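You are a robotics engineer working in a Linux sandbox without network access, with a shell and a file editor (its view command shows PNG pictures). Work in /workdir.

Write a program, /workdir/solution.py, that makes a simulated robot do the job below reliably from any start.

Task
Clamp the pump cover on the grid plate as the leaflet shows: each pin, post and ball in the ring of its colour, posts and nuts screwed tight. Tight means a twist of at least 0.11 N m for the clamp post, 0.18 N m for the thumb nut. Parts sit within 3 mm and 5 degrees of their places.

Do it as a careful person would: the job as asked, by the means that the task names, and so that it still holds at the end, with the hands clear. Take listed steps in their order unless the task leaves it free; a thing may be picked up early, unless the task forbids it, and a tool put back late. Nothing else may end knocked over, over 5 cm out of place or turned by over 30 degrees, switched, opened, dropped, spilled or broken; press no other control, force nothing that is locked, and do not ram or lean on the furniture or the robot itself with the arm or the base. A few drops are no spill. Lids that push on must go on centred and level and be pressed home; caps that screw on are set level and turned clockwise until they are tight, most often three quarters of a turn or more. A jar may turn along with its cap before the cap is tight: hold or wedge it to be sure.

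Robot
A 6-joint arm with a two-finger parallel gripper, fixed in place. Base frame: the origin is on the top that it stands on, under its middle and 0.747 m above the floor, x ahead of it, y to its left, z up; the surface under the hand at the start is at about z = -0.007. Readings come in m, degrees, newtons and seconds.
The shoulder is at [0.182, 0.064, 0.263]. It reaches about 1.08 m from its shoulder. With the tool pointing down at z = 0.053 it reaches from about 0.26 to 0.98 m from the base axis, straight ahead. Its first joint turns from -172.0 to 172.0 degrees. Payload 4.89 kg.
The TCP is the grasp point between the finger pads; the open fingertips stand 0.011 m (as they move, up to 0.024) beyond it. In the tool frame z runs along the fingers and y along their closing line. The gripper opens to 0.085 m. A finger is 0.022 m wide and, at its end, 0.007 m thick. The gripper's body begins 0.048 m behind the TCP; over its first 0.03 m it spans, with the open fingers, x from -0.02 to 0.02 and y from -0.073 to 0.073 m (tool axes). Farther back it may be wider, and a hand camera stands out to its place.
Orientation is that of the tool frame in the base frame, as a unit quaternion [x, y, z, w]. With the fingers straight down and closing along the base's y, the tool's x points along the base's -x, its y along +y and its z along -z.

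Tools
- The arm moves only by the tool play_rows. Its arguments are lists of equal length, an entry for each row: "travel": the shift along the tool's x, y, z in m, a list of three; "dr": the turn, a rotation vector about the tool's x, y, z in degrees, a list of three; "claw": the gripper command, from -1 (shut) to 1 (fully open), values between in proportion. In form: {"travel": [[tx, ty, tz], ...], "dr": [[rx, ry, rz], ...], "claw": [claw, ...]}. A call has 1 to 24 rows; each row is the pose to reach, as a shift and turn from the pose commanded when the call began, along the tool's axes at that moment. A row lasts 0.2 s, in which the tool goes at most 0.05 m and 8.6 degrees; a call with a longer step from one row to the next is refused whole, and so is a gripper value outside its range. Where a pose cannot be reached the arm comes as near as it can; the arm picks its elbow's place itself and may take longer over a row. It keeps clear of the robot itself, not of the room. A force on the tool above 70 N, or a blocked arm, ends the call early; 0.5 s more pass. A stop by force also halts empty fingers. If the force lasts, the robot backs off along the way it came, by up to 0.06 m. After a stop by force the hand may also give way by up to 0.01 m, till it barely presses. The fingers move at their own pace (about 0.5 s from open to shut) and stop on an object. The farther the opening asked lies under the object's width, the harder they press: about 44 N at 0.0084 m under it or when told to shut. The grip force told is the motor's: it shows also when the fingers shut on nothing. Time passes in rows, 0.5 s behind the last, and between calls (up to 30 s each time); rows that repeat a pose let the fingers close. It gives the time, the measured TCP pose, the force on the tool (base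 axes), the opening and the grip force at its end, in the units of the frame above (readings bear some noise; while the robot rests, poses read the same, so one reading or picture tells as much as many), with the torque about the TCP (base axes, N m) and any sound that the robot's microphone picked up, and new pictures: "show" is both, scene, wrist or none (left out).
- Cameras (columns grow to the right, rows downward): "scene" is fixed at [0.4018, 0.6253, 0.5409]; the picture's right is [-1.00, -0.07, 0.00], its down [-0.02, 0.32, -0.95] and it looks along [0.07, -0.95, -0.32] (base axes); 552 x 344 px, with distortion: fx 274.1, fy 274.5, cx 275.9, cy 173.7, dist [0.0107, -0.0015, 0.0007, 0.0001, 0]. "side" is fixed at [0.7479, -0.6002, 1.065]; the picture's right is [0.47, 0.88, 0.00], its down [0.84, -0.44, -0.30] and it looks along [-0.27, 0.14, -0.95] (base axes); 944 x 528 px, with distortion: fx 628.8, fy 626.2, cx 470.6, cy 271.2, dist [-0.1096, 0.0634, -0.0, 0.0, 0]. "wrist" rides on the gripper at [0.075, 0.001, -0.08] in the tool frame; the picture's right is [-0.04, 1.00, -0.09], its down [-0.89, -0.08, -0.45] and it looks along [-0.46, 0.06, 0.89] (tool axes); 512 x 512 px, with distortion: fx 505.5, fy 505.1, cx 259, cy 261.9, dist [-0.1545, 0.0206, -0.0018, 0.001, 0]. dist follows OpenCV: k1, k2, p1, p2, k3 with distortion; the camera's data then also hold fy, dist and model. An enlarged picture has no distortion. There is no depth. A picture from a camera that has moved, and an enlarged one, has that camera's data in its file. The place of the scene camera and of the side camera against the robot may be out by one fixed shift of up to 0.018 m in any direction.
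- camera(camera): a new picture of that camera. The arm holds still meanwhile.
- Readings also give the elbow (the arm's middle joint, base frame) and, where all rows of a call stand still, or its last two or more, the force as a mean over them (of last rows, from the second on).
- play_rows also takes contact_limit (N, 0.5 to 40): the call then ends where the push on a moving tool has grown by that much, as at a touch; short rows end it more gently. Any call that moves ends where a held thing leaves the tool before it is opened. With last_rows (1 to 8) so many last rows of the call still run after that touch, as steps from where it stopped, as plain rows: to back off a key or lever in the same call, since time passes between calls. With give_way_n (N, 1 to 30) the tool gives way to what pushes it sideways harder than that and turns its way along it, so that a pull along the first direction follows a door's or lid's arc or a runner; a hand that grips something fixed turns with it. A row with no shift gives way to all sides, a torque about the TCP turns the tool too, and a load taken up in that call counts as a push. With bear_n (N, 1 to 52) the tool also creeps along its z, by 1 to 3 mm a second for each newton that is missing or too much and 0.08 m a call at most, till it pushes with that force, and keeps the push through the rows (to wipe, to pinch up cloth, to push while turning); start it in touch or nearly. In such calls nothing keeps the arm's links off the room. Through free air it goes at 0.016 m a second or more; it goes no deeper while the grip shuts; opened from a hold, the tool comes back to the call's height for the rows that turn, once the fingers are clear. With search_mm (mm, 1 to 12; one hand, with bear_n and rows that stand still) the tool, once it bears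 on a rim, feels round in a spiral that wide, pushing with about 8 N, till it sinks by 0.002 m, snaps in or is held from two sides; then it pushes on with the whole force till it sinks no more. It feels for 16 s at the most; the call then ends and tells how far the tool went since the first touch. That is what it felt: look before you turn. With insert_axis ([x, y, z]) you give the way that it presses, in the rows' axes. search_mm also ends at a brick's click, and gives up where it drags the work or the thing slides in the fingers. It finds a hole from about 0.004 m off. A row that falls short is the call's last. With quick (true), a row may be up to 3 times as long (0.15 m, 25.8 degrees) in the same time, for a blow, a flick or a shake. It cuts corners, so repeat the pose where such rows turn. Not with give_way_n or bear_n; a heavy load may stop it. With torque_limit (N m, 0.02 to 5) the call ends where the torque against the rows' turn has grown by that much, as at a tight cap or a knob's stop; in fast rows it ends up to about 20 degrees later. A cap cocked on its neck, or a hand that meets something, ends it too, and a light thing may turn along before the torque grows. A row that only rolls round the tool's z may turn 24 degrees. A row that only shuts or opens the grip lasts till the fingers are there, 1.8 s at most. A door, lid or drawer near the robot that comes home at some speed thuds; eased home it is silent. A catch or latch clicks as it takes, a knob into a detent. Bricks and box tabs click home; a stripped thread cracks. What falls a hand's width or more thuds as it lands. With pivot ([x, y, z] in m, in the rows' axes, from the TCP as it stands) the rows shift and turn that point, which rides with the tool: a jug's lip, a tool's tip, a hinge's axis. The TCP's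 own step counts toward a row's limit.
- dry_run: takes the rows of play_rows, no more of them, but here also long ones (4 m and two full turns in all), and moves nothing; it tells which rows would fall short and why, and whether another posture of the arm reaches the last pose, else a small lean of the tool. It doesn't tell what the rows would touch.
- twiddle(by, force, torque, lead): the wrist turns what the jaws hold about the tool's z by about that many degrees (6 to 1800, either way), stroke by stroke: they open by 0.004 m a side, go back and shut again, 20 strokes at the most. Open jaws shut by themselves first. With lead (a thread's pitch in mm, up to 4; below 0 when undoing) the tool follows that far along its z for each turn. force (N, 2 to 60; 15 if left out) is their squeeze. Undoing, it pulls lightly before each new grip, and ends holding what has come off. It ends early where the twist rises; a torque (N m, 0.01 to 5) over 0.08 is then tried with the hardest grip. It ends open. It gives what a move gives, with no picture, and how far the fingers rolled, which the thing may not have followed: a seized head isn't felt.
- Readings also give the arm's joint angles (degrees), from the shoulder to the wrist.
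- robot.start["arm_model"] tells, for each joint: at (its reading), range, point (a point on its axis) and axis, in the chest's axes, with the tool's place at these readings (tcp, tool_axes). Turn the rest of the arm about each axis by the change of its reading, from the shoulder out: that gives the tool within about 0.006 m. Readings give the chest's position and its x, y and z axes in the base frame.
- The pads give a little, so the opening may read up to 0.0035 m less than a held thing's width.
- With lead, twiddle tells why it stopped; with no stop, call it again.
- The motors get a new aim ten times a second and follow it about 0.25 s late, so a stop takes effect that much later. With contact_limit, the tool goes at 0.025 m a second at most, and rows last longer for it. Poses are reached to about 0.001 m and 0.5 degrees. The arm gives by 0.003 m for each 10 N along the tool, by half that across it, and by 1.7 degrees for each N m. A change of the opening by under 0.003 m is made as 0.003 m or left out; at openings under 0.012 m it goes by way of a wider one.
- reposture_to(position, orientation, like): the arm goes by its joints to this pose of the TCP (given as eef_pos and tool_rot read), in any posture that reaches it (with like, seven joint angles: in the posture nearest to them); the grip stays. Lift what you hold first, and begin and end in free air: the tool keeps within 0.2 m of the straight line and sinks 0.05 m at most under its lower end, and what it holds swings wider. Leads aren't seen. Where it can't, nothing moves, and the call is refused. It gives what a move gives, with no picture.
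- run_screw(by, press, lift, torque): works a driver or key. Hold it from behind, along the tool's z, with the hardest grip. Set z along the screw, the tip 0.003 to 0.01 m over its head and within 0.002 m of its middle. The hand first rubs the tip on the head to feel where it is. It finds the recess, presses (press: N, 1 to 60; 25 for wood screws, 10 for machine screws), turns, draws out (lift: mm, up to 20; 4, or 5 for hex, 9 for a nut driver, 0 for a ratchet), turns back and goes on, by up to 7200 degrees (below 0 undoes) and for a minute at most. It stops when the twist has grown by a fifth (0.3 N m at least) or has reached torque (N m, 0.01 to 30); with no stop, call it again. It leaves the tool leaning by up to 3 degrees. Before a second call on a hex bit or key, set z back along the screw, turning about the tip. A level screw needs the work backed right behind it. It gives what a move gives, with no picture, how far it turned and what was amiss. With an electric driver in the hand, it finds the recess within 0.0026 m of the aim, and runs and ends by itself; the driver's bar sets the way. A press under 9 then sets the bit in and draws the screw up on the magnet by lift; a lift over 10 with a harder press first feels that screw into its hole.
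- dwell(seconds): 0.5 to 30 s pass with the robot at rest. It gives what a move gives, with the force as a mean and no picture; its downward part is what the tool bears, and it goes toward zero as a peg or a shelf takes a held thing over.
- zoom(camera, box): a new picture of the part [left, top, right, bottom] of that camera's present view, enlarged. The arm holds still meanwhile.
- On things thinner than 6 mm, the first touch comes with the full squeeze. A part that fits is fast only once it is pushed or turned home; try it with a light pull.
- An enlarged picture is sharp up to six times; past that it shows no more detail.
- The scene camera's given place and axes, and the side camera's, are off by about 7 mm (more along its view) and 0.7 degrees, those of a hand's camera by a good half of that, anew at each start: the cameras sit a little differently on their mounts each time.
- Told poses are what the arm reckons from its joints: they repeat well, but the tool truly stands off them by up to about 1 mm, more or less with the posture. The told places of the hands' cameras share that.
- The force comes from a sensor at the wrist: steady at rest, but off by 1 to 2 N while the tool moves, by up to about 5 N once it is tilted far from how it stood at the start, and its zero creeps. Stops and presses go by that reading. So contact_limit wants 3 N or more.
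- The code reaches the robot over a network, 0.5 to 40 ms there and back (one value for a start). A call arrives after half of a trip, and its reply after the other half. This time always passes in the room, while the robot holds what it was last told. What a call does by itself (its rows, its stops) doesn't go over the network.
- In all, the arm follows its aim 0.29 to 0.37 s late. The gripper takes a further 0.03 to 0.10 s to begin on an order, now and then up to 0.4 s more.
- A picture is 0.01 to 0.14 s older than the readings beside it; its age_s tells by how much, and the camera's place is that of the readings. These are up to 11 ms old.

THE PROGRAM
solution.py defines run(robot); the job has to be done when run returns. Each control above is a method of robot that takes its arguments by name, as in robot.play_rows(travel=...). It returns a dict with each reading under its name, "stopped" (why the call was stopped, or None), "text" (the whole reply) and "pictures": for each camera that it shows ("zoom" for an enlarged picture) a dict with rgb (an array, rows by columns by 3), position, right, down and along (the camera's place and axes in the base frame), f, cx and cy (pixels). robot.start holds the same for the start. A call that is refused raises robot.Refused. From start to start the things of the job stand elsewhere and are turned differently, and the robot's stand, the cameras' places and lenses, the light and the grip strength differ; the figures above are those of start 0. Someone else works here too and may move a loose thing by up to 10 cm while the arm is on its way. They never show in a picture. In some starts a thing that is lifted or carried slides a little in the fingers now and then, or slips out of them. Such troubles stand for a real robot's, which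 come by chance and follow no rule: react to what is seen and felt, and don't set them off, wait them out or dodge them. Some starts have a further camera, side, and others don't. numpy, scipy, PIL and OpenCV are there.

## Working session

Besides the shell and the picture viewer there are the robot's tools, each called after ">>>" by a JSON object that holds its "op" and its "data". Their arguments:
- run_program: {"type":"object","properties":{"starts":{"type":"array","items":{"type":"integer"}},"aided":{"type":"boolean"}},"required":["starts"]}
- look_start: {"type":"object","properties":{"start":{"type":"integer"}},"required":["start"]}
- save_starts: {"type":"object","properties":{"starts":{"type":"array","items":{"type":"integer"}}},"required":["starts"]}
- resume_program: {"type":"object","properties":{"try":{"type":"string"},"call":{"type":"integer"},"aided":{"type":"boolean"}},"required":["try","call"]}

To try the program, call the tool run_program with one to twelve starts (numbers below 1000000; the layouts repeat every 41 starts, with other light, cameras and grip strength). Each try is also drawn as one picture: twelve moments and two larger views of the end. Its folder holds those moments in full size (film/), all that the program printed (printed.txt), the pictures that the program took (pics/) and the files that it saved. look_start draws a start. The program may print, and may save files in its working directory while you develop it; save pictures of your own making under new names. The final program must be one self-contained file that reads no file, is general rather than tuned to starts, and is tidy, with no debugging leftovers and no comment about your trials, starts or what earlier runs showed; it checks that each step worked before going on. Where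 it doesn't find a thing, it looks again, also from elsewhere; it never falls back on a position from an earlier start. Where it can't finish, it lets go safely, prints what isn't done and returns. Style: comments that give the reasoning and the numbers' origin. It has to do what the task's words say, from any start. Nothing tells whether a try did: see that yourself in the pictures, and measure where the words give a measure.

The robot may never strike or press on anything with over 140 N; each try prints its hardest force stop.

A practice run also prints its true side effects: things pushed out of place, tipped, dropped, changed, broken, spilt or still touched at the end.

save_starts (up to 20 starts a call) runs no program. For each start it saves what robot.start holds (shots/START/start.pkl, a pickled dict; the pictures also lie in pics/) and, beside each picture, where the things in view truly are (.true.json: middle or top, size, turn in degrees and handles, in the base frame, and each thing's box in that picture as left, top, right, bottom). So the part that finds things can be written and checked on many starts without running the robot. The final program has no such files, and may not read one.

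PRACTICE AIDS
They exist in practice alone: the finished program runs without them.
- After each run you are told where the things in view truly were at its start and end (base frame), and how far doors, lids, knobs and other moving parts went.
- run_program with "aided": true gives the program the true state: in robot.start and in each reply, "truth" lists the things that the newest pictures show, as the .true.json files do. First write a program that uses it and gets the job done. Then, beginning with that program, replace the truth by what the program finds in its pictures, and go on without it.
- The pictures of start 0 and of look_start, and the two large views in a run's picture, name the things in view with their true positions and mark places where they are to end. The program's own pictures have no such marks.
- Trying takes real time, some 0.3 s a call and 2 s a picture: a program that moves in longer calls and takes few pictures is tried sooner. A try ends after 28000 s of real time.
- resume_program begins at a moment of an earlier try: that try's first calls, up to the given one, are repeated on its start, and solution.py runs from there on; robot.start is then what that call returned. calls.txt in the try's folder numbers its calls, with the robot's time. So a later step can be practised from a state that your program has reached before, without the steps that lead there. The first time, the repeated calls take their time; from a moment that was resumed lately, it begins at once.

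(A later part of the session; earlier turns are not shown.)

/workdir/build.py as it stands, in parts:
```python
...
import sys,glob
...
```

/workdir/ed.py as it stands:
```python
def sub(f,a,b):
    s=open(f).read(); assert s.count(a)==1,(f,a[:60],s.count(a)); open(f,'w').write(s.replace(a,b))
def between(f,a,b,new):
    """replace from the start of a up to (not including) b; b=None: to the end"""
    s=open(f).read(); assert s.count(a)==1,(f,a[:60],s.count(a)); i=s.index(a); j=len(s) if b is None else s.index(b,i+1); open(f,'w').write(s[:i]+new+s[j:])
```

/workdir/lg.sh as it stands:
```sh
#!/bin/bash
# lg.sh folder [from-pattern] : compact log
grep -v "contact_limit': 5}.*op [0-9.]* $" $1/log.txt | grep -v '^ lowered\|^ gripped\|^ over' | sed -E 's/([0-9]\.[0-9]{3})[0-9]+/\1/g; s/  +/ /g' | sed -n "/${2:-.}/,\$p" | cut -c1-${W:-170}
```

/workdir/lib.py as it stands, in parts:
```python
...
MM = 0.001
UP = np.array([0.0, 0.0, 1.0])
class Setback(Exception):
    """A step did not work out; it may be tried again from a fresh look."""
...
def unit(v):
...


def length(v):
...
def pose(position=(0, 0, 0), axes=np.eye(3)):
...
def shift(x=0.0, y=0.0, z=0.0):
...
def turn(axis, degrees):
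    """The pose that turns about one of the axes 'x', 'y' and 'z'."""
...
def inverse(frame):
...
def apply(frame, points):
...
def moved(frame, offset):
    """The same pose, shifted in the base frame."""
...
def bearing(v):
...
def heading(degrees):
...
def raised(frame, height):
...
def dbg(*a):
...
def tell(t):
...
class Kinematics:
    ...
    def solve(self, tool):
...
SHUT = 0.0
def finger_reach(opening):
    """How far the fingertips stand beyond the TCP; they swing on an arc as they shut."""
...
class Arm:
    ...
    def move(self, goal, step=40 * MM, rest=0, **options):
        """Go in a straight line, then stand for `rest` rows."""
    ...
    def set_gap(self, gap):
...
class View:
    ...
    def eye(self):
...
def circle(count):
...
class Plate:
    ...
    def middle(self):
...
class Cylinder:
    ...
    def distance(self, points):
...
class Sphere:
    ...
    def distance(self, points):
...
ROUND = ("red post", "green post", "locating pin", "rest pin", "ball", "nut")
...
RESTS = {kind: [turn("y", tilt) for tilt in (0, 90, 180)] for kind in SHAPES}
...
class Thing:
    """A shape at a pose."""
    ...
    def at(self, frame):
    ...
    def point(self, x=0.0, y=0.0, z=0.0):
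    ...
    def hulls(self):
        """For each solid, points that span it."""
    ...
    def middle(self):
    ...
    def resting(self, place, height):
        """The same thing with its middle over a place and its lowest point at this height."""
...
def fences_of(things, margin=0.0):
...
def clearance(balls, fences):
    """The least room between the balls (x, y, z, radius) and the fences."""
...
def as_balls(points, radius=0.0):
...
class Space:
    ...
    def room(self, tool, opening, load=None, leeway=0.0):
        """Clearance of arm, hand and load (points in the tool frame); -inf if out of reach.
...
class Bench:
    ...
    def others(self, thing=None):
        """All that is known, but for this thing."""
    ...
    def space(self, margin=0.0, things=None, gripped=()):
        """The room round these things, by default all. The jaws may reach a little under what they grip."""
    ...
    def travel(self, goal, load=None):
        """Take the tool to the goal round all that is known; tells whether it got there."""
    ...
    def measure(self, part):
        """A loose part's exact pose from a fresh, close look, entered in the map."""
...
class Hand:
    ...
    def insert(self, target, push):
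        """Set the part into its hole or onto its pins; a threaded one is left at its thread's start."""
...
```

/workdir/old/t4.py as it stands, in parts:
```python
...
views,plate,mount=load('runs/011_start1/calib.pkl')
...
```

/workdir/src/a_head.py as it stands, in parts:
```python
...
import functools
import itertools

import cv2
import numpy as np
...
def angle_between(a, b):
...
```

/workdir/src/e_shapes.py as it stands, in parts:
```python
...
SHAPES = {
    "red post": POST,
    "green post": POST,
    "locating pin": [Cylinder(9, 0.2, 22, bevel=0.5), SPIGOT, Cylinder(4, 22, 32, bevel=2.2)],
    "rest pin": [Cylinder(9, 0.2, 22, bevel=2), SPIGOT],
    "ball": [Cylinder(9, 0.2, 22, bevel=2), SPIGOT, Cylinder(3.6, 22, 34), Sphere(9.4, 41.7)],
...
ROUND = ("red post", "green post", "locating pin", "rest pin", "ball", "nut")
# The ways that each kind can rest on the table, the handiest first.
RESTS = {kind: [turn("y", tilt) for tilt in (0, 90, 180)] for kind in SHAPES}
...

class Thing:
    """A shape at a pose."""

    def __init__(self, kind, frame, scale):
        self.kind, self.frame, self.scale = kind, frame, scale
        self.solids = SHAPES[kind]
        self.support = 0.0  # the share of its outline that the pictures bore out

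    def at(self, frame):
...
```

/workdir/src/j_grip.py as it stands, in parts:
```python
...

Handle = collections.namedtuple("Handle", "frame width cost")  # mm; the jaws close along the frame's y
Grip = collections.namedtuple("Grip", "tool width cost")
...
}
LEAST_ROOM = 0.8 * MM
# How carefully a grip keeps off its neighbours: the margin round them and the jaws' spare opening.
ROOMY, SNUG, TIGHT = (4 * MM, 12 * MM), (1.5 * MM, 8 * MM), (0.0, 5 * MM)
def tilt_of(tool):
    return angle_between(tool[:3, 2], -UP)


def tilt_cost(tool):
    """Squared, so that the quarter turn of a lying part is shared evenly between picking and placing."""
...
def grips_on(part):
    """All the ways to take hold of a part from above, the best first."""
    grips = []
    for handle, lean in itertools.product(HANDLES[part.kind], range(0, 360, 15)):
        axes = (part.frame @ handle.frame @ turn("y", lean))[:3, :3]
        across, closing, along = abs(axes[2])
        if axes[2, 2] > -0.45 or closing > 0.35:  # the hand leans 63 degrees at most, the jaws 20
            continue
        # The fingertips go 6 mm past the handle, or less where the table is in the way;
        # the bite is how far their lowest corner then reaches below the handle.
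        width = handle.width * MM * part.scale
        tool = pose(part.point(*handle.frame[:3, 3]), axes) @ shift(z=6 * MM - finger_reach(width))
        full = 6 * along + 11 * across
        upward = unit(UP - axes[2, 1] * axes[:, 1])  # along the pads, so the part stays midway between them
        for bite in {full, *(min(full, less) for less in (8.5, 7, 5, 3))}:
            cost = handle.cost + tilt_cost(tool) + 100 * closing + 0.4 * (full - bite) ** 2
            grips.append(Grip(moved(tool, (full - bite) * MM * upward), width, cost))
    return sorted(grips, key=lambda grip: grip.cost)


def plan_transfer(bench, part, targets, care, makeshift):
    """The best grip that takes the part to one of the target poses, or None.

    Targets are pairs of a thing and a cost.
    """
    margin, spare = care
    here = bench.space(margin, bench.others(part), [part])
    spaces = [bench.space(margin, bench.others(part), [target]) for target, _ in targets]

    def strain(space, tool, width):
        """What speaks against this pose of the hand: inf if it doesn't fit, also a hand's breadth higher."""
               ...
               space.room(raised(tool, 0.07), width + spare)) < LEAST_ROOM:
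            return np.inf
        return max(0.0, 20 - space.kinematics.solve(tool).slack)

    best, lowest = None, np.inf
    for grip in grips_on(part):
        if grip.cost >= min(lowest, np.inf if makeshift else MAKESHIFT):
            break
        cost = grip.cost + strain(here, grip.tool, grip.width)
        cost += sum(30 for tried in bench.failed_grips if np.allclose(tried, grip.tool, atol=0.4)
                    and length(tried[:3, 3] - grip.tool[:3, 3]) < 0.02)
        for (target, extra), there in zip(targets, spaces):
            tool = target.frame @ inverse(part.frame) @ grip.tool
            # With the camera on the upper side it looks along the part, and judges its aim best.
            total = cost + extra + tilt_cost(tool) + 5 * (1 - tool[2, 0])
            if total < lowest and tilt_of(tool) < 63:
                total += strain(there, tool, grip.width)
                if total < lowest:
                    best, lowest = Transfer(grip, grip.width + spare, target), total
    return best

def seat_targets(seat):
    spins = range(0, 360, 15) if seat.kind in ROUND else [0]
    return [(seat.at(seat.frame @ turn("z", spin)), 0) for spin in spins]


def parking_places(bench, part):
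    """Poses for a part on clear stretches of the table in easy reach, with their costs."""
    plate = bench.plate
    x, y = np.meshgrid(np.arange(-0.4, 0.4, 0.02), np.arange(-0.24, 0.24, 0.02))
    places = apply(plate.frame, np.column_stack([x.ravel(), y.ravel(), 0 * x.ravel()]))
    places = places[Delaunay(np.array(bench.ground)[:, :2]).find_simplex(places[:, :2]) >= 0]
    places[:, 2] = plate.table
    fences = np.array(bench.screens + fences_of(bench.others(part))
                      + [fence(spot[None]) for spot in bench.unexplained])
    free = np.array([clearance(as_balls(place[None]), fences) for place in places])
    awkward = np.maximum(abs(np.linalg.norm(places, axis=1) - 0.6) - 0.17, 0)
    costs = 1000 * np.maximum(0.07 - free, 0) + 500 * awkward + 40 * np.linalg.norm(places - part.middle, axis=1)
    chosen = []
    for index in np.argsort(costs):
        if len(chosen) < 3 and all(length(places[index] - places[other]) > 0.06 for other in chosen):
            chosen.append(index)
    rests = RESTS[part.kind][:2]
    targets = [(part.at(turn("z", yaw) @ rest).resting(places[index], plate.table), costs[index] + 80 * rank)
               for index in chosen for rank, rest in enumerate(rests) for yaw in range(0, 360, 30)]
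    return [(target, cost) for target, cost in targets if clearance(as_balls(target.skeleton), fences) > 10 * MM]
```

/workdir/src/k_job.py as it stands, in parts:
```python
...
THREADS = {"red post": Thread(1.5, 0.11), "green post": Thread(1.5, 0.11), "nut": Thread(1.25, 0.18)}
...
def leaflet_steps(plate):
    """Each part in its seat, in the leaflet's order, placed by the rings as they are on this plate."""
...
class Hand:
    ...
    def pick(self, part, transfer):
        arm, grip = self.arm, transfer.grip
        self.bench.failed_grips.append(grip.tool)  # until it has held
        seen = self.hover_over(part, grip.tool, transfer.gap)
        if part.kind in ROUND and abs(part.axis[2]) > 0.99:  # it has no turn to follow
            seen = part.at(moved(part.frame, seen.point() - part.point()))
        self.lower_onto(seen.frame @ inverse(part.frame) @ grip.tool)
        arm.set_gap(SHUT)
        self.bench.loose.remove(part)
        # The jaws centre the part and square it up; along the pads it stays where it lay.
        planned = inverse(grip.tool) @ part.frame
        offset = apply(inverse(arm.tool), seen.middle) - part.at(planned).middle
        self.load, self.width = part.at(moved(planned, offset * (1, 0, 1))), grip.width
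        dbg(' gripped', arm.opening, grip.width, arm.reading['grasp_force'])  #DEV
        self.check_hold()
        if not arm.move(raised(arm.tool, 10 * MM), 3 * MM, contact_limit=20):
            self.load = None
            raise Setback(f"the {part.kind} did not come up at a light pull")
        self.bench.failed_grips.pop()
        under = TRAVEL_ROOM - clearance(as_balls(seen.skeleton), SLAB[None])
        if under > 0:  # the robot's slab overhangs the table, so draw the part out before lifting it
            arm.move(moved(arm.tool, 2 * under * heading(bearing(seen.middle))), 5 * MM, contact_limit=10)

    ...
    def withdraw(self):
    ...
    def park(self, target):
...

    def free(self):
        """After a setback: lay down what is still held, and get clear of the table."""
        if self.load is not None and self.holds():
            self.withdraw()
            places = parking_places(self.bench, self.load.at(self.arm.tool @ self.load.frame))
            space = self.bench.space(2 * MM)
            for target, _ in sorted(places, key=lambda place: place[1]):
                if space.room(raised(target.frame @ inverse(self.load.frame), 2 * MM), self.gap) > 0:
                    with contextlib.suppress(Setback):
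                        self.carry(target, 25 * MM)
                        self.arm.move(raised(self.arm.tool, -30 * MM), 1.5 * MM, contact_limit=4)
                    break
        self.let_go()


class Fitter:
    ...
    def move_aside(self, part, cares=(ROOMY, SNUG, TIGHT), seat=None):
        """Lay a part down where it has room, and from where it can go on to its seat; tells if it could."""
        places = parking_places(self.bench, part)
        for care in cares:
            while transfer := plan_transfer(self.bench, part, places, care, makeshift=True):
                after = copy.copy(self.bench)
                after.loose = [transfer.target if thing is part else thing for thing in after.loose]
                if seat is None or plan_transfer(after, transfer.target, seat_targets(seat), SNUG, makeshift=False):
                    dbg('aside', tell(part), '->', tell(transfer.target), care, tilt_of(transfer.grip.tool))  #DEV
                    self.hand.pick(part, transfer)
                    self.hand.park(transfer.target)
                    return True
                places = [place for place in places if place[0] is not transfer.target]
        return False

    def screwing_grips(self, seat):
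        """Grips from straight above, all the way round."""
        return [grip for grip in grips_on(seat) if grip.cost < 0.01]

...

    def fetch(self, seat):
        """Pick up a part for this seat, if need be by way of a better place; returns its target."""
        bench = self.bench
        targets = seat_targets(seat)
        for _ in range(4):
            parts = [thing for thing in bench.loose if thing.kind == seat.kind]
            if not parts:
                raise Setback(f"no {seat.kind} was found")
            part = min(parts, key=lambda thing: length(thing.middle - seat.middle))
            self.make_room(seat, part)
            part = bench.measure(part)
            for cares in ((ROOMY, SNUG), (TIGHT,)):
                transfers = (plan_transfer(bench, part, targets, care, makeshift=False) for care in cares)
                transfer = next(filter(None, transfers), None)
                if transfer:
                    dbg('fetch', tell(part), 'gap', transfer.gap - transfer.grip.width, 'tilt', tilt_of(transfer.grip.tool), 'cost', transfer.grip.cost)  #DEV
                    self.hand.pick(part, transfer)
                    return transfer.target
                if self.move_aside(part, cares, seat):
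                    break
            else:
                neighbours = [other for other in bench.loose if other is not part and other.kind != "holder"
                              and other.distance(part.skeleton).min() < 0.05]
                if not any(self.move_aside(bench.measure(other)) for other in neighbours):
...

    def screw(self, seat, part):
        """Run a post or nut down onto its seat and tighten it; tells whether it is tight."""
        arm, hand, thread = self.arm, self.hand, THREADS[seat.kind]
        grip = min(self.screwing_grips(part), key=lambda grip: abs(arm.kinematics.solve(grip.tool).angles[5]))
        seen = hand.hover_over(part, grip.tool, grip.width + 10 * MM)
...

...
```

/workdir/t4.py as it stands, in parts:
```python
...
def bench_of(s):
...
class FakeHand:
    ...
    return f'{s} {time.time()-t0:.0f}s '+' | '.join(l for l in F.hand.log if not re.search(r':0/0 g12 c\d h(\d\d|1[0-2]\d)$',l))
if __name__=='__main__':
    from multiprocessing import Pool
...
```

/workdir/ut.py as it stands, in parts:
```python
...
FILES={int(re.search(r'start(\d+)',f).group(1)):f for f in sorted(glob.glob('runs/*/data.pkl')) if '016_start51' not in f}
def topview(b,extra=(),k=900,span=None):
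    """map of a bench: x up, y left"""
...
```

View /workdir/view/a.png

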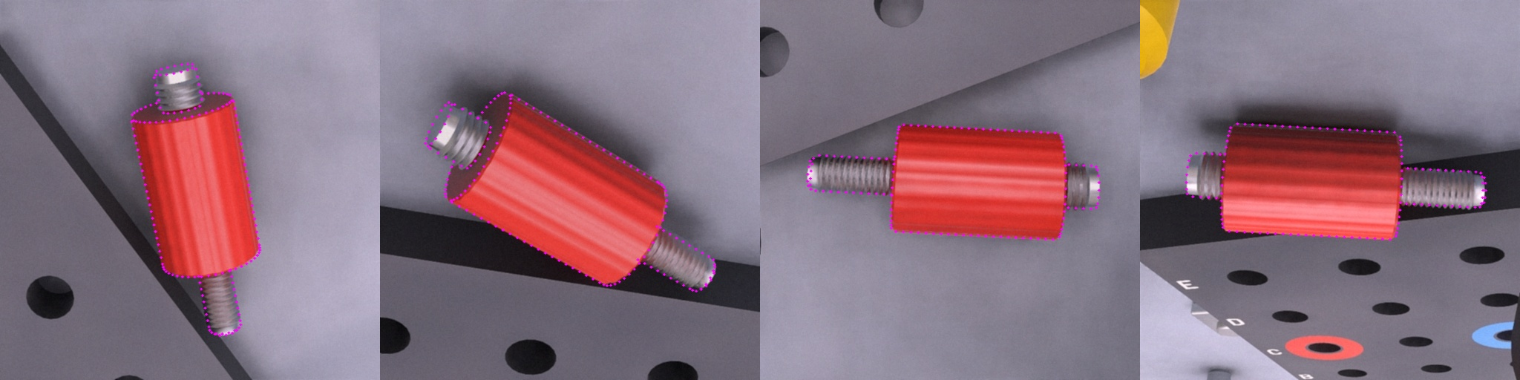

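```bash
cd /workdir && python3 - <<'E'
from ed import *
f='src/j_grip.py'
between(f,'Handle = collections','LEAST_ROOM =','''# A place to grip a part, in mm: the jaws close along the frame's y. They meet a long face or
# flank there, or just a spot.
Handle = collections.namedtuple("Handle", "frame width cost spot")
Grip = collections.namedtuple("Grip", "tool width cost")
Transfer = collections.namedtuple("Transfer", "grip gap target")
MAKESHIFT = 130  # the cost of a grip that is good enough only to move a part on the table


def round_handles(z, width, cost=0, spot=False):
    return [Handle(shift(z=z) @ turn("z", spin), width, cost, spot) for spin in range(0, 360, 15)]


def flat_handles(frame, width, cost, spot=False):
    return [Handle(frame @ turn("z", spin), width, cost, spot) for spin in (0, 180)]


def end_handles(bottom, top):
    """By its two ends, for a part that lies so close to something that no finger fits beside it."""
    return flat_handles(shift(z=(bottom + top) / 2) @ turn("x", 90), top - bottom, MAKESHIFT + 60, spot=True)


POST_HANDLES = (round_handles(20, 21.7) + round_handles(28, 21.7, 25) + round_handles(12, 21.7, MAKESHIFT)
                + round_handles(5, 21.7, MAKESHIFT + 20) + end_handles(-8, 52))
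PIN_HANDLES = round_handles(15.5, 18.2) + round_handles(6, 18.2, MAKESHIFT)
HANDLES = {
    "red post": POST_HANDLES,
    "green post": POST_HANDLES,
    "locating pin": PIN_HANDLES + end_handles(-11, 32),
    "rest pin": PIN_HANDLES + end_handles(-11, 22),
    "ball": PIN_HANDLES + round_handles(41.7, 18.8, MAKESHIFT + 40, spot=True) + end_handles(-11, 51),
    "nut": round_handles(14, 25.3) + end_handles(0, 19),
    "clamp arm": [*(h for x in (19, 9, 29, 39) for h in flat_handles(shift(x, 0, 5), 19.6, abs(x - 19))),
                  *(h for x in (-6, 1, 49) for h in flat_handles(shift(x, 0, 5), 19.6, MAKESHIFT)),
                  *(h for y in (0, -6, 6)
                    for h in flat_handles(shift(21.5, y, 5) @ turn("z", 90), 64.6, MAKESHIFT + 2 * abs(y)))],
    "cover": [*round_handles(21.5, 32),
              *(h for x in (0, -35, 35) for h in flat_handles(shift(x, 12, 6), 53.7, MAKESHIFT))],
}
''')
between(f,'''        # The fingertips go 6 mm past''','''    return sorted(grips''','''        width = handle.width * MM * part.scale
        tool = pose(part.point(*handle.frame[:3, 3]), axes) @ shift(z=6 * MM - finger_reach(width))
        cost = handle.cost + tilt_cost(tool) + 100 * closing
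        if handle.spot:  # it has to stay 3.5 mm within the pads, which are 22 mm wide
            grips += [Grip(tool @ shift(aside * MM, 0, -back * MM), width, cost + abs(aside) + 4 * back)
                      for aside in (0, -7, 7) for back in (0, 2.5)]
            continue
        # The fingertips go 6 mm past the handle, or less where the table is in the way;
        # the bite is how far their lowest corner then reaches below the handle.
        full = 6 * along + 11 * across
        upward = unit(UP - axes[2, 1] * axes[:, 1])  # along the pads, so the part stays midway between them
        grips += [Grip(moved(tool, (full - bite) * MM * upward), width, cost + 0.4 * (full - bite) ** 2)
                  for bite in {full, *(min(full, less) for less in (8.5, 7, 5, 3))}]
''')
sub(f,'''        cost = grip.cost + strain(here, grip.tool, grip.width)
        cost += sum(30 for tried in bench.failed_grips if np.allclose(tried, grip.tool, atol=0.4)
                    and length(tried[:3, 3] - grip.tool[:3, 3]) < 0.02)
''','''        failures = sum(np.allclose(tried, grip.tool, atol=0.3) and length((tried - grip.tool)[:3, 3]) < 0.025
                       for tried in bench.failed_grips)
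        if failures >= 2:
            continue
        cost = grip.cost + 60 * failures + strain(here, grip.tool, grip.width)
''')
f='src/k_job.py'
sub(f,'''        arm.set_gap(SHUT)
        self.bench.loose.remove(part)''','''        arm.set_gap(grip.width - 11 * MM)  # the full squeeze, yet jaws that miss stop before they wedge
        self.bench.loose.remove(part)''')
E
python3 build.py; export OMP_NUM_THREADS=1 OPENBLAS_NUM_THREADS=1; cat > t6.py <<'E'
"""Monte Carlo: can parts that lie close to the plate or holder be gripped?"""
from t4 import *
def job(kind):
    b=bench_of(44); rng=np.random.default_rng(1); pl=b.plate; holder=[t for t in b.loose if t.kind=='holder']; res=collections.Counter(); bad=[]
    while sum(res.values())<40:
        rest=RESTS[kind][rng.integers(min(2,len(RESTS[kind])))] if kind!='cover' else np.eye(4)
        p=Thing(kind,turn('z',rng.uniform(0,360))@rest,pl.scale).resting(apply(pl.frame,(rng.uniform(-.2,.2),rng.uniform(-.14,.14),0)),pl.table)
        pts=np.vstack([p.skeleton]); d=min(t.distance(pts*(1,1,0)+UP*np.maximum(pts[:,2:],pl.table+.002)).min() for t in [pl.body]+holder)
        if not 0<d<.006: continue
        b.loose=holder+[p]; got='none'
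        for name,(m,sp) in zip('RST',(ROOMY,SNUG,TIGHT)):
            S=b.space(m,b.others(p),[p])
            g=next((g for g in grips_on(p) if min(S.room(g.tool,g.width+sp),S.room(g.tool,g.width+.003))>LEAST_ROOM),None)
            if g: got=name+('e' if g.width>.03 and kind!='cover' else 'm' if g.cost>=130 else ''); break
        res[got]+=1
        if got=='none': bad.append(p)
    return kind,dict(res),[(p.kind,p.frame) for p in bad]
from multiprocessing import Pool
b=bench_of(44); b.loose=[t for t in b.loose if t.kind=='holder']
for k,r,bad in Pool(2).imap(job,['red post','locating pin','rest pin','ball','nut','clamp arm','cover']):
    print(k,r); b.loose+=[Thing(k,f,b.plate.scale) for k,f in bad]
cv2.imwrite('view/a.png',topview(b,k=2000))
E
time python3 t6.py; python3 t4.py 50 13 | grep -v '^fetch\|^aside'
```

```text
red post {'Re': 7, 'Rm': 1, 'R': 27, 'Sm': 1, 'Se': 2, 'S': 1, 'none': 1}
locating pin {'R': 30, 'Re': 3, 'S': 1, 'Rm': 2, 'Sm': 2, 'Se': 2}
rest pin {'R': 25, 'Re': 4, 'none': 1, 'Rm': 2, 'Se': 4, 'Tm': 2, 'Sm': 2}
ball {'R': 32, 'Rm': 4, 'Re': 2, 'Sm': 1, 'S': 1}
nut {'R': 36, 'Rm': 4}
clamp arm {'R': 12, 'Re': 21, 'none': 4, 'S': 1, 'Te': 1, 'Se': 1}
cover {'R': 40}
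50 18s green:45/45 g12 c39 h70 | red p:21/21 g8 c175 h57 | PARK | red p:45/45 g12 c39 h70
13 11s green:40/45 g8 c78 h74 | red p:45/45 g12 c39 h72
real	0m27.675s
user	0m50.646s
sys	0m0.405s
```

View /workdir/view/a.png

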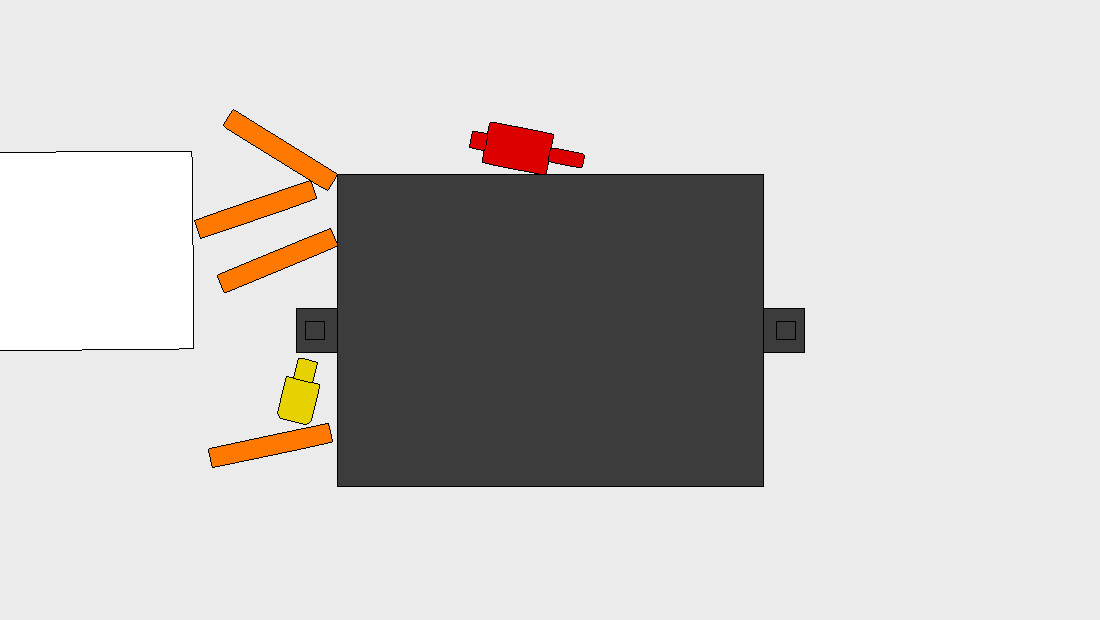

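```bash
cd /workdir && cat > yaws.sh <<'E'
#!/bin/bash
# signed arm yaw errors: placed / final, with nut tightening roll
for d in "$@"; do python3 - $d <<'P'
import sys,re
L=open(sys.argv[1]+'/log.txt').read()
y0=float(re.findall(r'calib \[.*?\] \[.*?\] (\S+)',L)[-1])
Y=[(float(y)-y0+90)%180-90 for y in re.findall(r'inspect #\d+ clamp arm .*? yaw=(\S+)',L)]
T=re.findall(r' tightened (\S+) (\S+) \S+ (\S+)',L)
print(sys.argv[1][5:],' '.join('%+.1f'%y for y in Y),'|',' '.join('%.0f/%.2f'%(float(a),float(b)) for a,b,c in T),T[-1][2] if T else '')
P
done
E
chmod +x yaws.sh; ./yaws.sh runs/028* runs/029*; W=200 ./lg.sh runs/029_start57 "=== nut attempt 0" | head -24
```

```text
028_start42 -0.1 +0.1 -0.3 -0.4 | 3/0.47 6/0.29 6/0.28 6/0.34 64.8
028_start43 -0.0 +0.5 -0.6 +0.1 | 3/0.55 3/0.56 6/0.37 3/0.29 48.8
028_start44 +0.2 +1.4 -0.8 +0.6 | 3/0.99 9/1.04 3/0.58 3/0.56 92.8
028_start45 -0.3 -0.7 -0.7 -1.3 | 6/0.28 15/0.29 21/0.28 24/0.28 30.6
028_start46 +0.1 -0.3 -0.7 -1.7 | 3/0.32 3/0.50 3/0.29 6/0.55 80.9
028_start47 -0.0 -0.3 -0.6 -0.7 | 3/0.56 3/0.90 6/0.52 3/0.50 72.3
029_start50  | 2/0.55 71.5
029_start51 -0.1 -0.6 -0.3 -1.1 | 1/0.31 2/0.70 5/0.46 5/0.33 79.3
029_start53 +1.1 -0.1 +0.9 -0.3 | 1/0.53 1/0.56 4/0.34 3/0.32 70.2
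029_start56 +0.7 +0.5 +0.3 -2.1 | 22/0.29 12/0.30 1/0.28 6/0.29 35.7
029_start57 +0.3 -0.2 -3.0 -3.2 | 2/0.48 3/0.27 7/0.27 3/0.27 80.2
029_start59 +0.3 -0.5 -0.3 -0.9 | 1/0.56 1/0.61 3/0.49 1/0.35 62.0
029_start84 -0.3 -0.3 -1.0 -0.9 | 1/0.79 1/0.50 5/0.53 3/0.40 85.1
029_start93 -0.1 -1.4 -0.8 -1.5 | 2/0.57 1/0.48 3/0.27 2/0.44 54.2
=== nut attempt 0 at 943s, real 607s
measured #39 nut o=[ 671.9 -477.3 -8.1] tilt=0.7 yaw=-0.0 sup=0.88 [ 0.235 -0.215 0.343]
fetch #39 nut o=[ 672. -477.2 -8.1] tilt=0.0 yaw=41.6 sup=0.00 gap 0.012 tilt 1.753e-05 cost 5.126e-12
 hover #40 nut o=[ 672.3 -476.7 -8.1] tilt=0.0 yaw=41.6 sup=0.90 [0.222 0.555 0. ]
 [966s] {'contact_limit': 20} [ 672.7 -475.8 32.6] F [-0.8, 0.4, -0.7] op 0.023 
 in hand [-0.151 0.118 -0.133] [ 0.005 -0.386 -0.000] 0.844
 [973s] {'contact_limit': 4} [ 587.6 -338.1 84.9] F [-0.3, 0.6, 0.7] op 0.023 stopped in row 4: CONTACT
 touched [ 0.252 -0.134 8.000]
 [978s] {'bear_n': 8, 'search_mm': 3} [ 587.4 -338. 84.9] F [-1.65, 2.17, 7.08] op 0.023 the tool went since the first touch: [-0.000, 0.000, 0.0] | stopped in row 8: it sank and bears again, or is he
 searched [0.323 0.020 7.994]
 push [-1.484 -0.928 -0.188]
 hover #42 nut o=[ 586.5 -338.2 53.9] tilt=0.0 yaw=-0.0 sup=0.88 [ 0.015 -0.347 0. ]
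 [1055s] {'by': 1080} [ 586.3 -338.2 81.6] F [-0.47, 1.01, 0.21] op 0.035 fingers rolled: 1050.0 | strokes: 7
 [1119s] {'by': 1080} [ 586.9 -338.2 78.1] F [-1.16, 0.74, 0.03] op 0.035 fingers rolled: 900.0 | strokes: 6
 [1165s] {'by': 1080} [ 586.3 -338.1 75.9] F [-1.27, 0.48, -0.09] op 0.036 fingers rolled: 467.0 | strokes: 5 | stopped: the twist at the wrist rose to the torque asked for
 tightened 6.545 0.27 45.3 81.1
inspect #43 nut o=[ 586.4 -338. 46.1] tilt=0.0 yaw=-0.0 sup=0.81 [-0.047 -0.112 0.169] 0.0
=== nut attempt 0 at 1186s, real 854s
measured #44 nut o=[ 796.3 -251.4 -7.9] tilt=0.8 yaw=0.0 sup=0.95 [ 0.689 -0.105 0.251]
fetch #44 nut o=[ 796.2 -251.3 -7.9] tilt=0.0 yaw=148.0 sup=0.00 gap 0.012 tilt 2.741e-05 cost 1.252e-11
 hover #45 nut o=[ 796.2 -251.4 -7.9] tilt=0.0 yaw=148.0 sup=0.93 [ 0.05 -0.037 0. ]
 [1205s] {'contact_limit': 20} [ 796.4 -251.3 33.2] F [-0.4, 0.7, -0.9] op 0.023 
 in hand [-0.167 0.108 -0.135] [ 0.005 -0.549 -0.000] 0.828
 [1218s] {'contact_limit': 4} [ 419.9 -320.9 85.4] F [-1.2, 0.1, 0.6] op 0.023 stopped in row 3: CONTACT
```

```bash
cd /workdir && python3 - <<'E'
from ed import *
f='src/j_grip.py'
sub(f,'''                  *(h for y in (0, -6, 6)
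''','''                  *flat_handles(shift(21.5, 0, 5) @ turn("x", 90), 10, MAKESHIFT),
                  *(h for y in (0, -6, 6)
''')
between(f,'def seat_targets','def parking_places','''def seat_targets(seat):
    """The poses to put a part in; a clamp arm goes a degree against the way that its nut will drag it."""
    spins = range(0, 360, 15) if seat.kind in ROUND else [1 if seat.kind == "clamp arm" else 0]
    return [(seat.at(seat.frame @ turn("z", spin)), 0) for spin in spins]


''')
f='src/k_job.py'
sub(f,'''        arm.set_gap(grip.width - 11 * MM)  #''','''        arm.set_gap(max(grip.width - 11 * MM, SHUT))  #''')
sub(f,'''    def free(self):''','''    def drag(self, part):
        """Draw a part that no grip reaches toward the open, with the shut fingers' tips on its top."""
        arm, bench = self.arm, self.bench
        fences = np.array(bench.screens + fences_of(bench.others(part)))
        way = max(circle(24), key=lambda way: clearance(as_balls(part.skeleton + 10 * MM * way), fences))
        body = part.hulls[0]
        top = shift(*body.mean(0)[:2], body[:, 2].max())
        tools = [top @ turn("z", bearing(way) + yaw) @ turn("y", 180 + lean) @ shift(z=-finger_reach(SHUT))
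                 for lean in (0, -15, 15) for yaw in (0, 180, 90, 270)]
        tools = [tool for tool in tools if bench.space().room(raised(tool, 5 * MM), SHUT) > 0]
        arm.set_gap(SHUT)
        if not tools or not bench.travel(raised(tools[0], 15 * MM)):
            raise Setback(f"the {part.kind} is out of reach")
        arm.move(raised(tools[0], -3 * MM), 1 * MM, contact_limit=4)
        arm.move(moved(arm.tool, 18 * MM * way), 2 * MM, contact_limit=12)  # a round part rolls half as far
        self.withdraw()

    def free(self):''')
between(f,'    def fetch(self, seat):','    def screw(self','''    def dislodge(self, part):
        """Get a part that is hemmed in a step nearer to being gripped."""
        bench = self.bench
        neighbours = [other for other in bench.loose if other is not part and other.kind != "holder"
                      and other.distance(part.skeleton).min() < 0.05]
        if not (self.move_aside(part) or any(self.move_aside(bench.measure(other)) for other in neighbours)):
            dbg('drag', tell(part))  #DEV
            self.hand.drag(part)

    def make_room(self, seat, part):
        """Move loose parts off the seat, and out of the circle that the fingers sweep in screwing."""
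        bench = self.bench
        sweep = screwing_grips(seat) if seat.kind in THREADS else []
        for other in [thing for thing in bench.loose if thing is not part and thing.kind != "holder"]:
            space = bench.space(5 * MM, [other])
            if (clearance(as_balls(seat.skeleton), np.array(fences_of([other]))) < 3 * MM
                    or any(-np.inf < space.room(grip.tool, grip.width + 12 * MM) < 2 * MM for grip in sweep)):
                other = bench.measure(other)
                if not self.move_aside(other):
                    self.dislodge(other)
                    raise Setback(f"the {other.kind} is still in the way")

    def fetch(self, seat):
        """Pick up a part for this seat, if need be by way of a better place; returns its target."""
        bench = self.bench
        targets = seat_targets(seat)
        for _ in range(4):
            parts = [thing for thing in bench.loose if thing.kind == seat.kind]
            if not parts:
                raise Setback(f"no {seat.kind} was found")
            part = min(parts, key=lambda thing: length(thing.middle - seat.middle))
            self.make_room(seat, part)
            part = bench.measure(part)
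            for cares in ((ROOMY, SNUG), (TIGHT,)):
                transfers = (plan_transfer(bench, part, targets, care, makeshift=False) for care in cares)
                transfer = next(filter(None, transfers), None)
                if transfer:
                    dbg('fetch', tell(part), 'gap', transfer.gap - transfer.grip.width, 'tilt', tilt_of(transfer.grip.tool), 'cost', transfer.grip.cost)  #DEV
                    self.hand.pick(part, transfer)
                    return transfer.target
                if self.move_aside(part, cares, seat):
                    break
            else:
                self.dislodge(part)
        raise Setback(f"the {seat.kind} cannot be gripped where it lies")

''')
between(f,'    def screwing_grips','    def dislodge','')
sub(f,'min(self.screwing_grips(part)','min(screwing_grips(part)')
sub('src/j_grip.py','def plan_transfer','''def screwing_grips(part):
    """Grips from straight above, all the way round."""
    return [grip for grip in grips_on(part) if grip.cost < 0.01]


def plan_transfer''')
E
python3 build.py; export OMP_NUM_THREADS=1 OPENBLAS_NUM_THREADS=1; cat > t7.py <<'E'
"""whole-job planning on scrambled layouts: random attitudes and shifts of up to 10 cm"""
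from t4 import *
def drag(s,part):
    fences=np.array(s.b.screens+fences_of(s.b.others(part)))
    way=max(circle(24),key=lambda way:clearance(as_balls(part.skeleton+.01*way),fences))
    s.b.loose[s.b.loose.index(part)]=part.at(moved(part.frame,.009*way)); s.log.append('DRAG '+part.kind)
FakeHand.drag=drag
def job(a):
    s,seed=a; b=bench_of(s); rng=np.random.default_rng(seed*100+s); pl=b.plate
    for i,p in enumerate(b.loose):
        if p.kind=='holder' or rng.random()<.4: continue
        for _ in range(50):
            rest=RESTS[p.kind][rng.integers(len(RESTS[p.kind]))] if p.kind!='cover' else np.eye(4)
            if p.kind=='ball' and rest[2,2]<-.9: continue
            q=Thing(p.kind,turn('z',rng.uniform(0,360))@rest,pl.scale).resting(p.middle+heading(rng.uniform(0,360))*rng.uniform(0,.1),pl.table)
            l=apply(inverse(pl.frame),q.skeleton)
            if (abs(l[:,:2])<np.array([.112,.082])*pl.scale).all(): q=q.resting(q.middle,pl.middle[2])
            if clearance(as_balls(q.skeleton+UP*.001),np.array(b.screens+fences_of(b.others(p))))>0 and all(q.distance(o.skeleton).min()>0 for o in b.loose if o is not p) and length(q.middle)<1.03: b.loose[i]=q; break
    F=object.__new__(Fitter); F.bench=b; F.hand=FakeHand(b); t0=time.time(); out=[]
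    for seat in leaflet_steps(b.plate):
        F.hand.log=[]; t1=time.time()
        for k in range(3):
            try: F.fetch(seat); break
            except Setback as e: F.hand.log.append('FAIL '+str(e))
        b.fitted.append(seat)
        if len(F.hand.log)>5 or any(l[:4] in('FAIL','DRAG') or l.endswith('h-1') for l in F.hand.log) or time.time()-t1>25: out.append(f'[{time.time()-t1:.0f}s] '+' | '.join(F.hand.log))
    return f'{a} {time.time()-t0:.0f}s '+'\n    '.join(out)
if __name__=='__main__':
    from multiprocessing import Pool
    for l in Pool(2).imap(job,[(s,int(k)) for k in sys.argv[1:] for s in FILES]): print(l,flush=True)
E
timeout 570 python3 t7.py 0 | grep -v '^fetch\|^aside\|^drag' | cut -c1-330
```

```text
(no output)
```

```bash
cd /workdir && pkill -f t7.py; export OMP_NUM_THREADS=1 OPENBLAS_NUM_THREADS=1; cat > /tmp/p.py <<'E'
import sys; sys.path.insert(0,'/workdir')
import faulthandler; faulthandler.dump_traceback_later(60,exit=True)
from t7 import *
print(job((43,0)))
E
python3 -u /tmp/p.py 2>&1 | cut -c1-150 | tail -20
```

```text
aside #0 green post o=[ 313.  -108.2    2.1] tilt=90.0 yaw=-171.6 sup=0.00 -> #0 green post o=[ 370.7 -257.9    2.1] tilt=90.0 yaw=90.0 sup=0.00 (0.00
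fetch #0 green post o=[ 370.7 -257.9    2.1] tilt=90.0 yaw=90.0 sup=0.00 gap 0.012 tilt 45.00000000000001 cost 38.70845609483514
fetch #0 red post o=[ 121.8 -247.5    2.1] tilt=90.0 yaw=-16.1 sup=0.00 gap 0.012 tilt 45.00000000000001 cost 38.70845609483514
fetch #0 ball o=[ 428.5 -325.7    2.2] tilt=0.0 yaw=42.7 sup=0.00 gap 0.012 tilt 0.0 cost 0.0
fetch #0 rest pin o=[ 468.8 -340.5    2.2] tilt=0.0 yaw=163.6 sup=0.00 gap 0.012 tilt 1.2074182697257333e-06 cost 2.4313501266022985e-14
fetch #0 locating pin o=[ 313.4 -493.6   13.9] tilt=90.0 yaw=111.2 sup=0.00 gap 0.012 tilt 30.00000000000003 cost 38.69230484541333
fetch #0 locating pin o=[ 271.5 -584.7    0.3] tilt=90.0 yaw=-147.8 sup=0.00 gap 0.012 tilt 45.0000002060122 cost 43.83343479112002
fetch #0 cover o=[ 538.9 -480.3   -8.5] tilt=0.0 yaw=149.2 sup=0.00 gap 0.012000000000000004 tilt 0.0 cost 0.0
fetch #0 clamp arm o=[ 442.4 -752.7   -8.6] tilt=0.0 yaw=29.8 sup=0.00 gap 0.012 tilt 0.0 cost 13.600000000000005
fetch #0 clamp arm o=[ 390.3 -819.6   -8.6] tilt=0.0 yaw=2.7 sup=0.00 gap 0.012 tilt 1.129436371961277e-05 cost 3.600020378927734
fetch #0 nut o=[ 362.9 -603.8    3.8] tilt=90.0 yaw=122.9 sup=0.00 gap 0.012000000000000004 tilt 33.2259422032876 cost 55.65205850040844
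fetch #0 nut o=[ 464.3 -702.9   -8.5] tilt=0.0 yaw=72.8 sup=0.00 gap 0.012000000000000004 tilt 0.0003027383113486674 cost 1.52750816651572e-09
(43, 0) 11s 
```

```bash
cd /workdir && export OMP_NUM_THREADS=1 OPENBLAS_NUM_THREADS=1; sed -i 's/^from t4 import \*/from t4 import *\nimport lib; lib.dbg=lambda *a:None/; s/Pool(2).imap(job/Pool(2).imap_unordered(job/' t7.py; (timeout 500 python3 -u t7.py 0 > /tmp/t7.txt 2>&1 &) ; sleep 300; cut -c1-330 /tmp/t7.txt
```

```text
(43, 0) 13s 
```

```bash
cd /workdir && top -b -n1 | head -12 | tail -6; pkill -f "t7.p[y]"; export OMP_NUM_THREADS=1 OPENBLAS_NUM_THREADS=1; sed -i 's/43,0/48,0/; s/from t7 import \*/from t7 import *\nlib.dbg=print/' /tmp/p.py; python3 -u /tmp/p.py 2>&1 | cut -c1-150 | tail -20
```

```text
  PID USER      PR  NI    VIRT    RES    SHR S  %CPU  %MEM     TIME+ COMMAND
 6100 agent     20   0  550988 143136  28080 R  99.1   3.5   5:02.64 python3.13
 6101 agent     20   0  564444 156676  28084 R  99.1   3.8   5:03.88 python3.13
    1 root      10 -10   65432  13484   9960 S   0.0   0.3   1:09.95 process_a+
    2 root      20   0       0      0      0 S   0.0   0.0   0:00.00 kthreadd
    3 root      20   0       0      0      0 S   0.0   0.0   0:00.00 pool_work+
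fetch #0 ball o=[ 375.3 -241.3    9.4] tilt=0.0 yaw=64.7 sup=0.00 gap 0.012 tilt 0.0 cost 0.0
aside #0 rest pin o=[ 456.6 -225.2    7.5] tilt=90.0 yaw=-93.6 sup=0.00 -> #0 rest pin o=[ 352.  -457.2    7.5] tilt=90.0 yaw=0.0 sup=0.00 (0.004, 0.0
fetch #0 rest pin o=[ 352.  -457.2    7.5] tilt=90.0 yaw=0.0 sup=0.00 gap 0.012 tilt 30.00000000000003 cost 20.464617092752093
fetch #0 locating pin o=[ 497.6 -202.2    7.5] tilt=90.0 yaw=26.0 sup=0.00 gap 0.012 tilt 30.00000000000003 cost 38.69230484541333
aside #0 locating pin o=[ 324.8 -377.7    7.5] tilt=90.0 yaw=167.1 sup=0.00 -> #0 locating pin o=[ 334.4 -444.     7.5] tilt=90.0 yaw=60.0 sup=0.00 (0
fetch #0 locating pin o=[ 334.4 -444.     7.5] tilt=90.0 yaw=60.0 sup=0.00 gap 0.012 tilt 44.999999999999986 cost 43.83343443104065
fetch #0 cover o=[ 679.4 -480.7   -1.2] tilt=0.0 yaw=-131.2 sup=0.00 gap 0.012 tilt 2.091309789151873e-06 cost 1.5464713265163758e-07
fetch #0 clamp arm o=[ 531.5 -231.2   -1.3] tilt=0.0 yaw=-43.5 sup=0.00 gap 0.012 tilt 0.0 cost 3.6000000000000045
aside #0 clamp arm o=[ 872.3 -520.2    8.2] tilt=90.0 yaw=47.8 sup=0.00 -> #0 clamp arm o=[ 522.5 -210.2    8.2] tilt=90.0 yaw=-90.0 sup=0.00 (0.004, 
Timeout (0:01:00)!
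Thread 0x00007f2804113780 (most recent call first):
  File "/workdir/lib.py", line 960 in clearance
  File "/workdir/lib.py", line 1019 in room
  File "/workdir/lib.py", line 1618 in strain
  File "/workdir/lib.py", line 1631 in plan_transfer
  File "/workdir/lib.py", line 1927 in move_aside
  File "/workdir/lib.py", line 1978 in fetch
  File "/workdir/t7.py", line 24 in job
  File "/tmp/p.py", line 5 in <module>
```

```bash
cd /workdir && python3 - <<'E'
from ed import *
f='src/j_grip.py'
sub(f,'''                  *flat_handles(shift(21.5, 0, 5) @ turn("x", 90), 10, MAKESHIFT),
''','')
between(f,'def plan_transfer','def seat_targets','''def plan_transfer(bench, part, targets, care, makeshift=False, suits=lambda target: True):
    """The best grip that takes the part to one of the target poses that suits, or None.

    Targets are pairs of a thing and a cost.
    """
    margin, spare = care
    here = bench.space(margin, bench.others(part), [part])
    options = {target: (extra, bench.space(margin, bench.others(part), [target])) for target, extra in targets}

    def strain(space, tool, width):
        """What speaks against this pose of the hand: inf if it doesn't fit, also a hand's breadth higher."""
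        stages = (tool, width + spare), (tool, width + 3 * MM), (raised(tool, 0.07), width + spare)
        if any(space.room(*stage) < LEAST_ROOM for stage in stages):
            return np.inf
        return max(0.0, 20 - space.kinematics.solve(tool).slack)

    best, lowest = None, np.inf
    for grip in grips_on(part):
        cheapest = min((extra for extra, _ in options.values()), default=np.inf)
        if grip.cost + cheapest >= lowest or grip.cost >= MAKESHIFT and not makeshift:
            break
        failures = sum(np.allclose(tried, grip.tool, atol=0.3) and length((tried - grip.tool)[:3, 3]) < 0.025
                       for tried in bench.failed_grips)
        cost = grip.cost + 60 * failures + strain(here, grip.tool, grip.width)
        if failures >= 2 or cost >= lowest:
            continue
        hold = inverse(part.frame) @ grip.tool
        for target, (extra, there) in list(options.items()):
            tool = target.frame @ hold
            # With the camera on the upper side it looks along the part, and judges its aim best.
            total = cost + extra + tilt_cost(tool) + 5 * (1 - tool[2, 0])
            if total >= lowest or tilt_of(tool) > 63:
                continue
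            total += strain(there, tool, grip.width)
            if total < lowest and suits(target):
                best, lowest = Transfer(grip, grip.width + spare, target), total
            elif total < lowest:
                del options[target]
    return best


''')
sub(f,"    return angle_between(tool[:3, 2], -UP)","    return math.degrees(math.acos(max(-1.0, min(1.0, -tool[2, 2]))))")
sub('src/a_head.py','import itertools\n','import itertools\nimport math\n')
f='src/k_job.py'
between(f,'''        places = parking_places(self.bench, part)
        for care''','    def dislodge','''        def leads_on(target):
            after = copy.copy(self.bench)
            after.loose = [target if thing is part else thing for thing in after.loose]
            return seat is None or plan_transfer(after, target, seat_targets(seat), SNUG) is not None

        places = parking_places(self.bench, part)
        for care in cares:
            transfer = plan_transfer(self.bench, part, places, care, makeshift=True, suits=leads_on)
            if transfer:
                dbg('aside', tell(part), '->', tell(transfer.target), care, tilt_of(transfer.grip.tool))  #DEV
                self.hand.pick(part, transfer)
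                self.hand.park(transfer.target)
                return True
        return False

''')
sub(f,"plan_transfer(bench, part, targets, care, makeshift=False)","plan_transfer(bench, part, targets, care)")
f='src/e_shapes.py'
between(f,'# The ways that each kind can rest','class Thing','''# The ways to lay each kind on the table, the handiest first; from 40 degrees a clamp arm falls flat.
RESTS = {kind: [turn("y", tilt) for tilt in (0, 90, 180)] for kind in SHAPES}
RESTS.update({"red post": [turn("y", 90)], "green post": [turn("y", 90)],
              "clamp arm": [turn("x", tilt) for tilt in (0, 40, 90)], "holder": [np.eye(4)]})


''')
E
python3 build.py; export OMP_NUM_THREADS=1 OPENBLAS_NUM_THREADS=1; (timeout 1500 python3 -u t7.py 0 > /tmp/t7.txt 2>&1 &) ; sleep 330; cut -c1-330 /tmp/t7.txt
```

```text
(43, 0) 10s 
(48, 0) 25s [12s] DRAG clamp arm | DRAG clamp arm | DRAG clamp arm | DRAG clamp arm | FAIL the clamp arm cannot be gripped where it lies | DRAG clamp arm | DRAG clamp arm | DRAG clamp arm | DRAG clamp arm | FAIL the clamp arm cannot be gripped where it lies | DRAG clamp arm | DRAG clamp arm | DRAG clamp arm | DRAG clamp arm | FA
(13, 0) 17s 
(17, 0) 13s 
```

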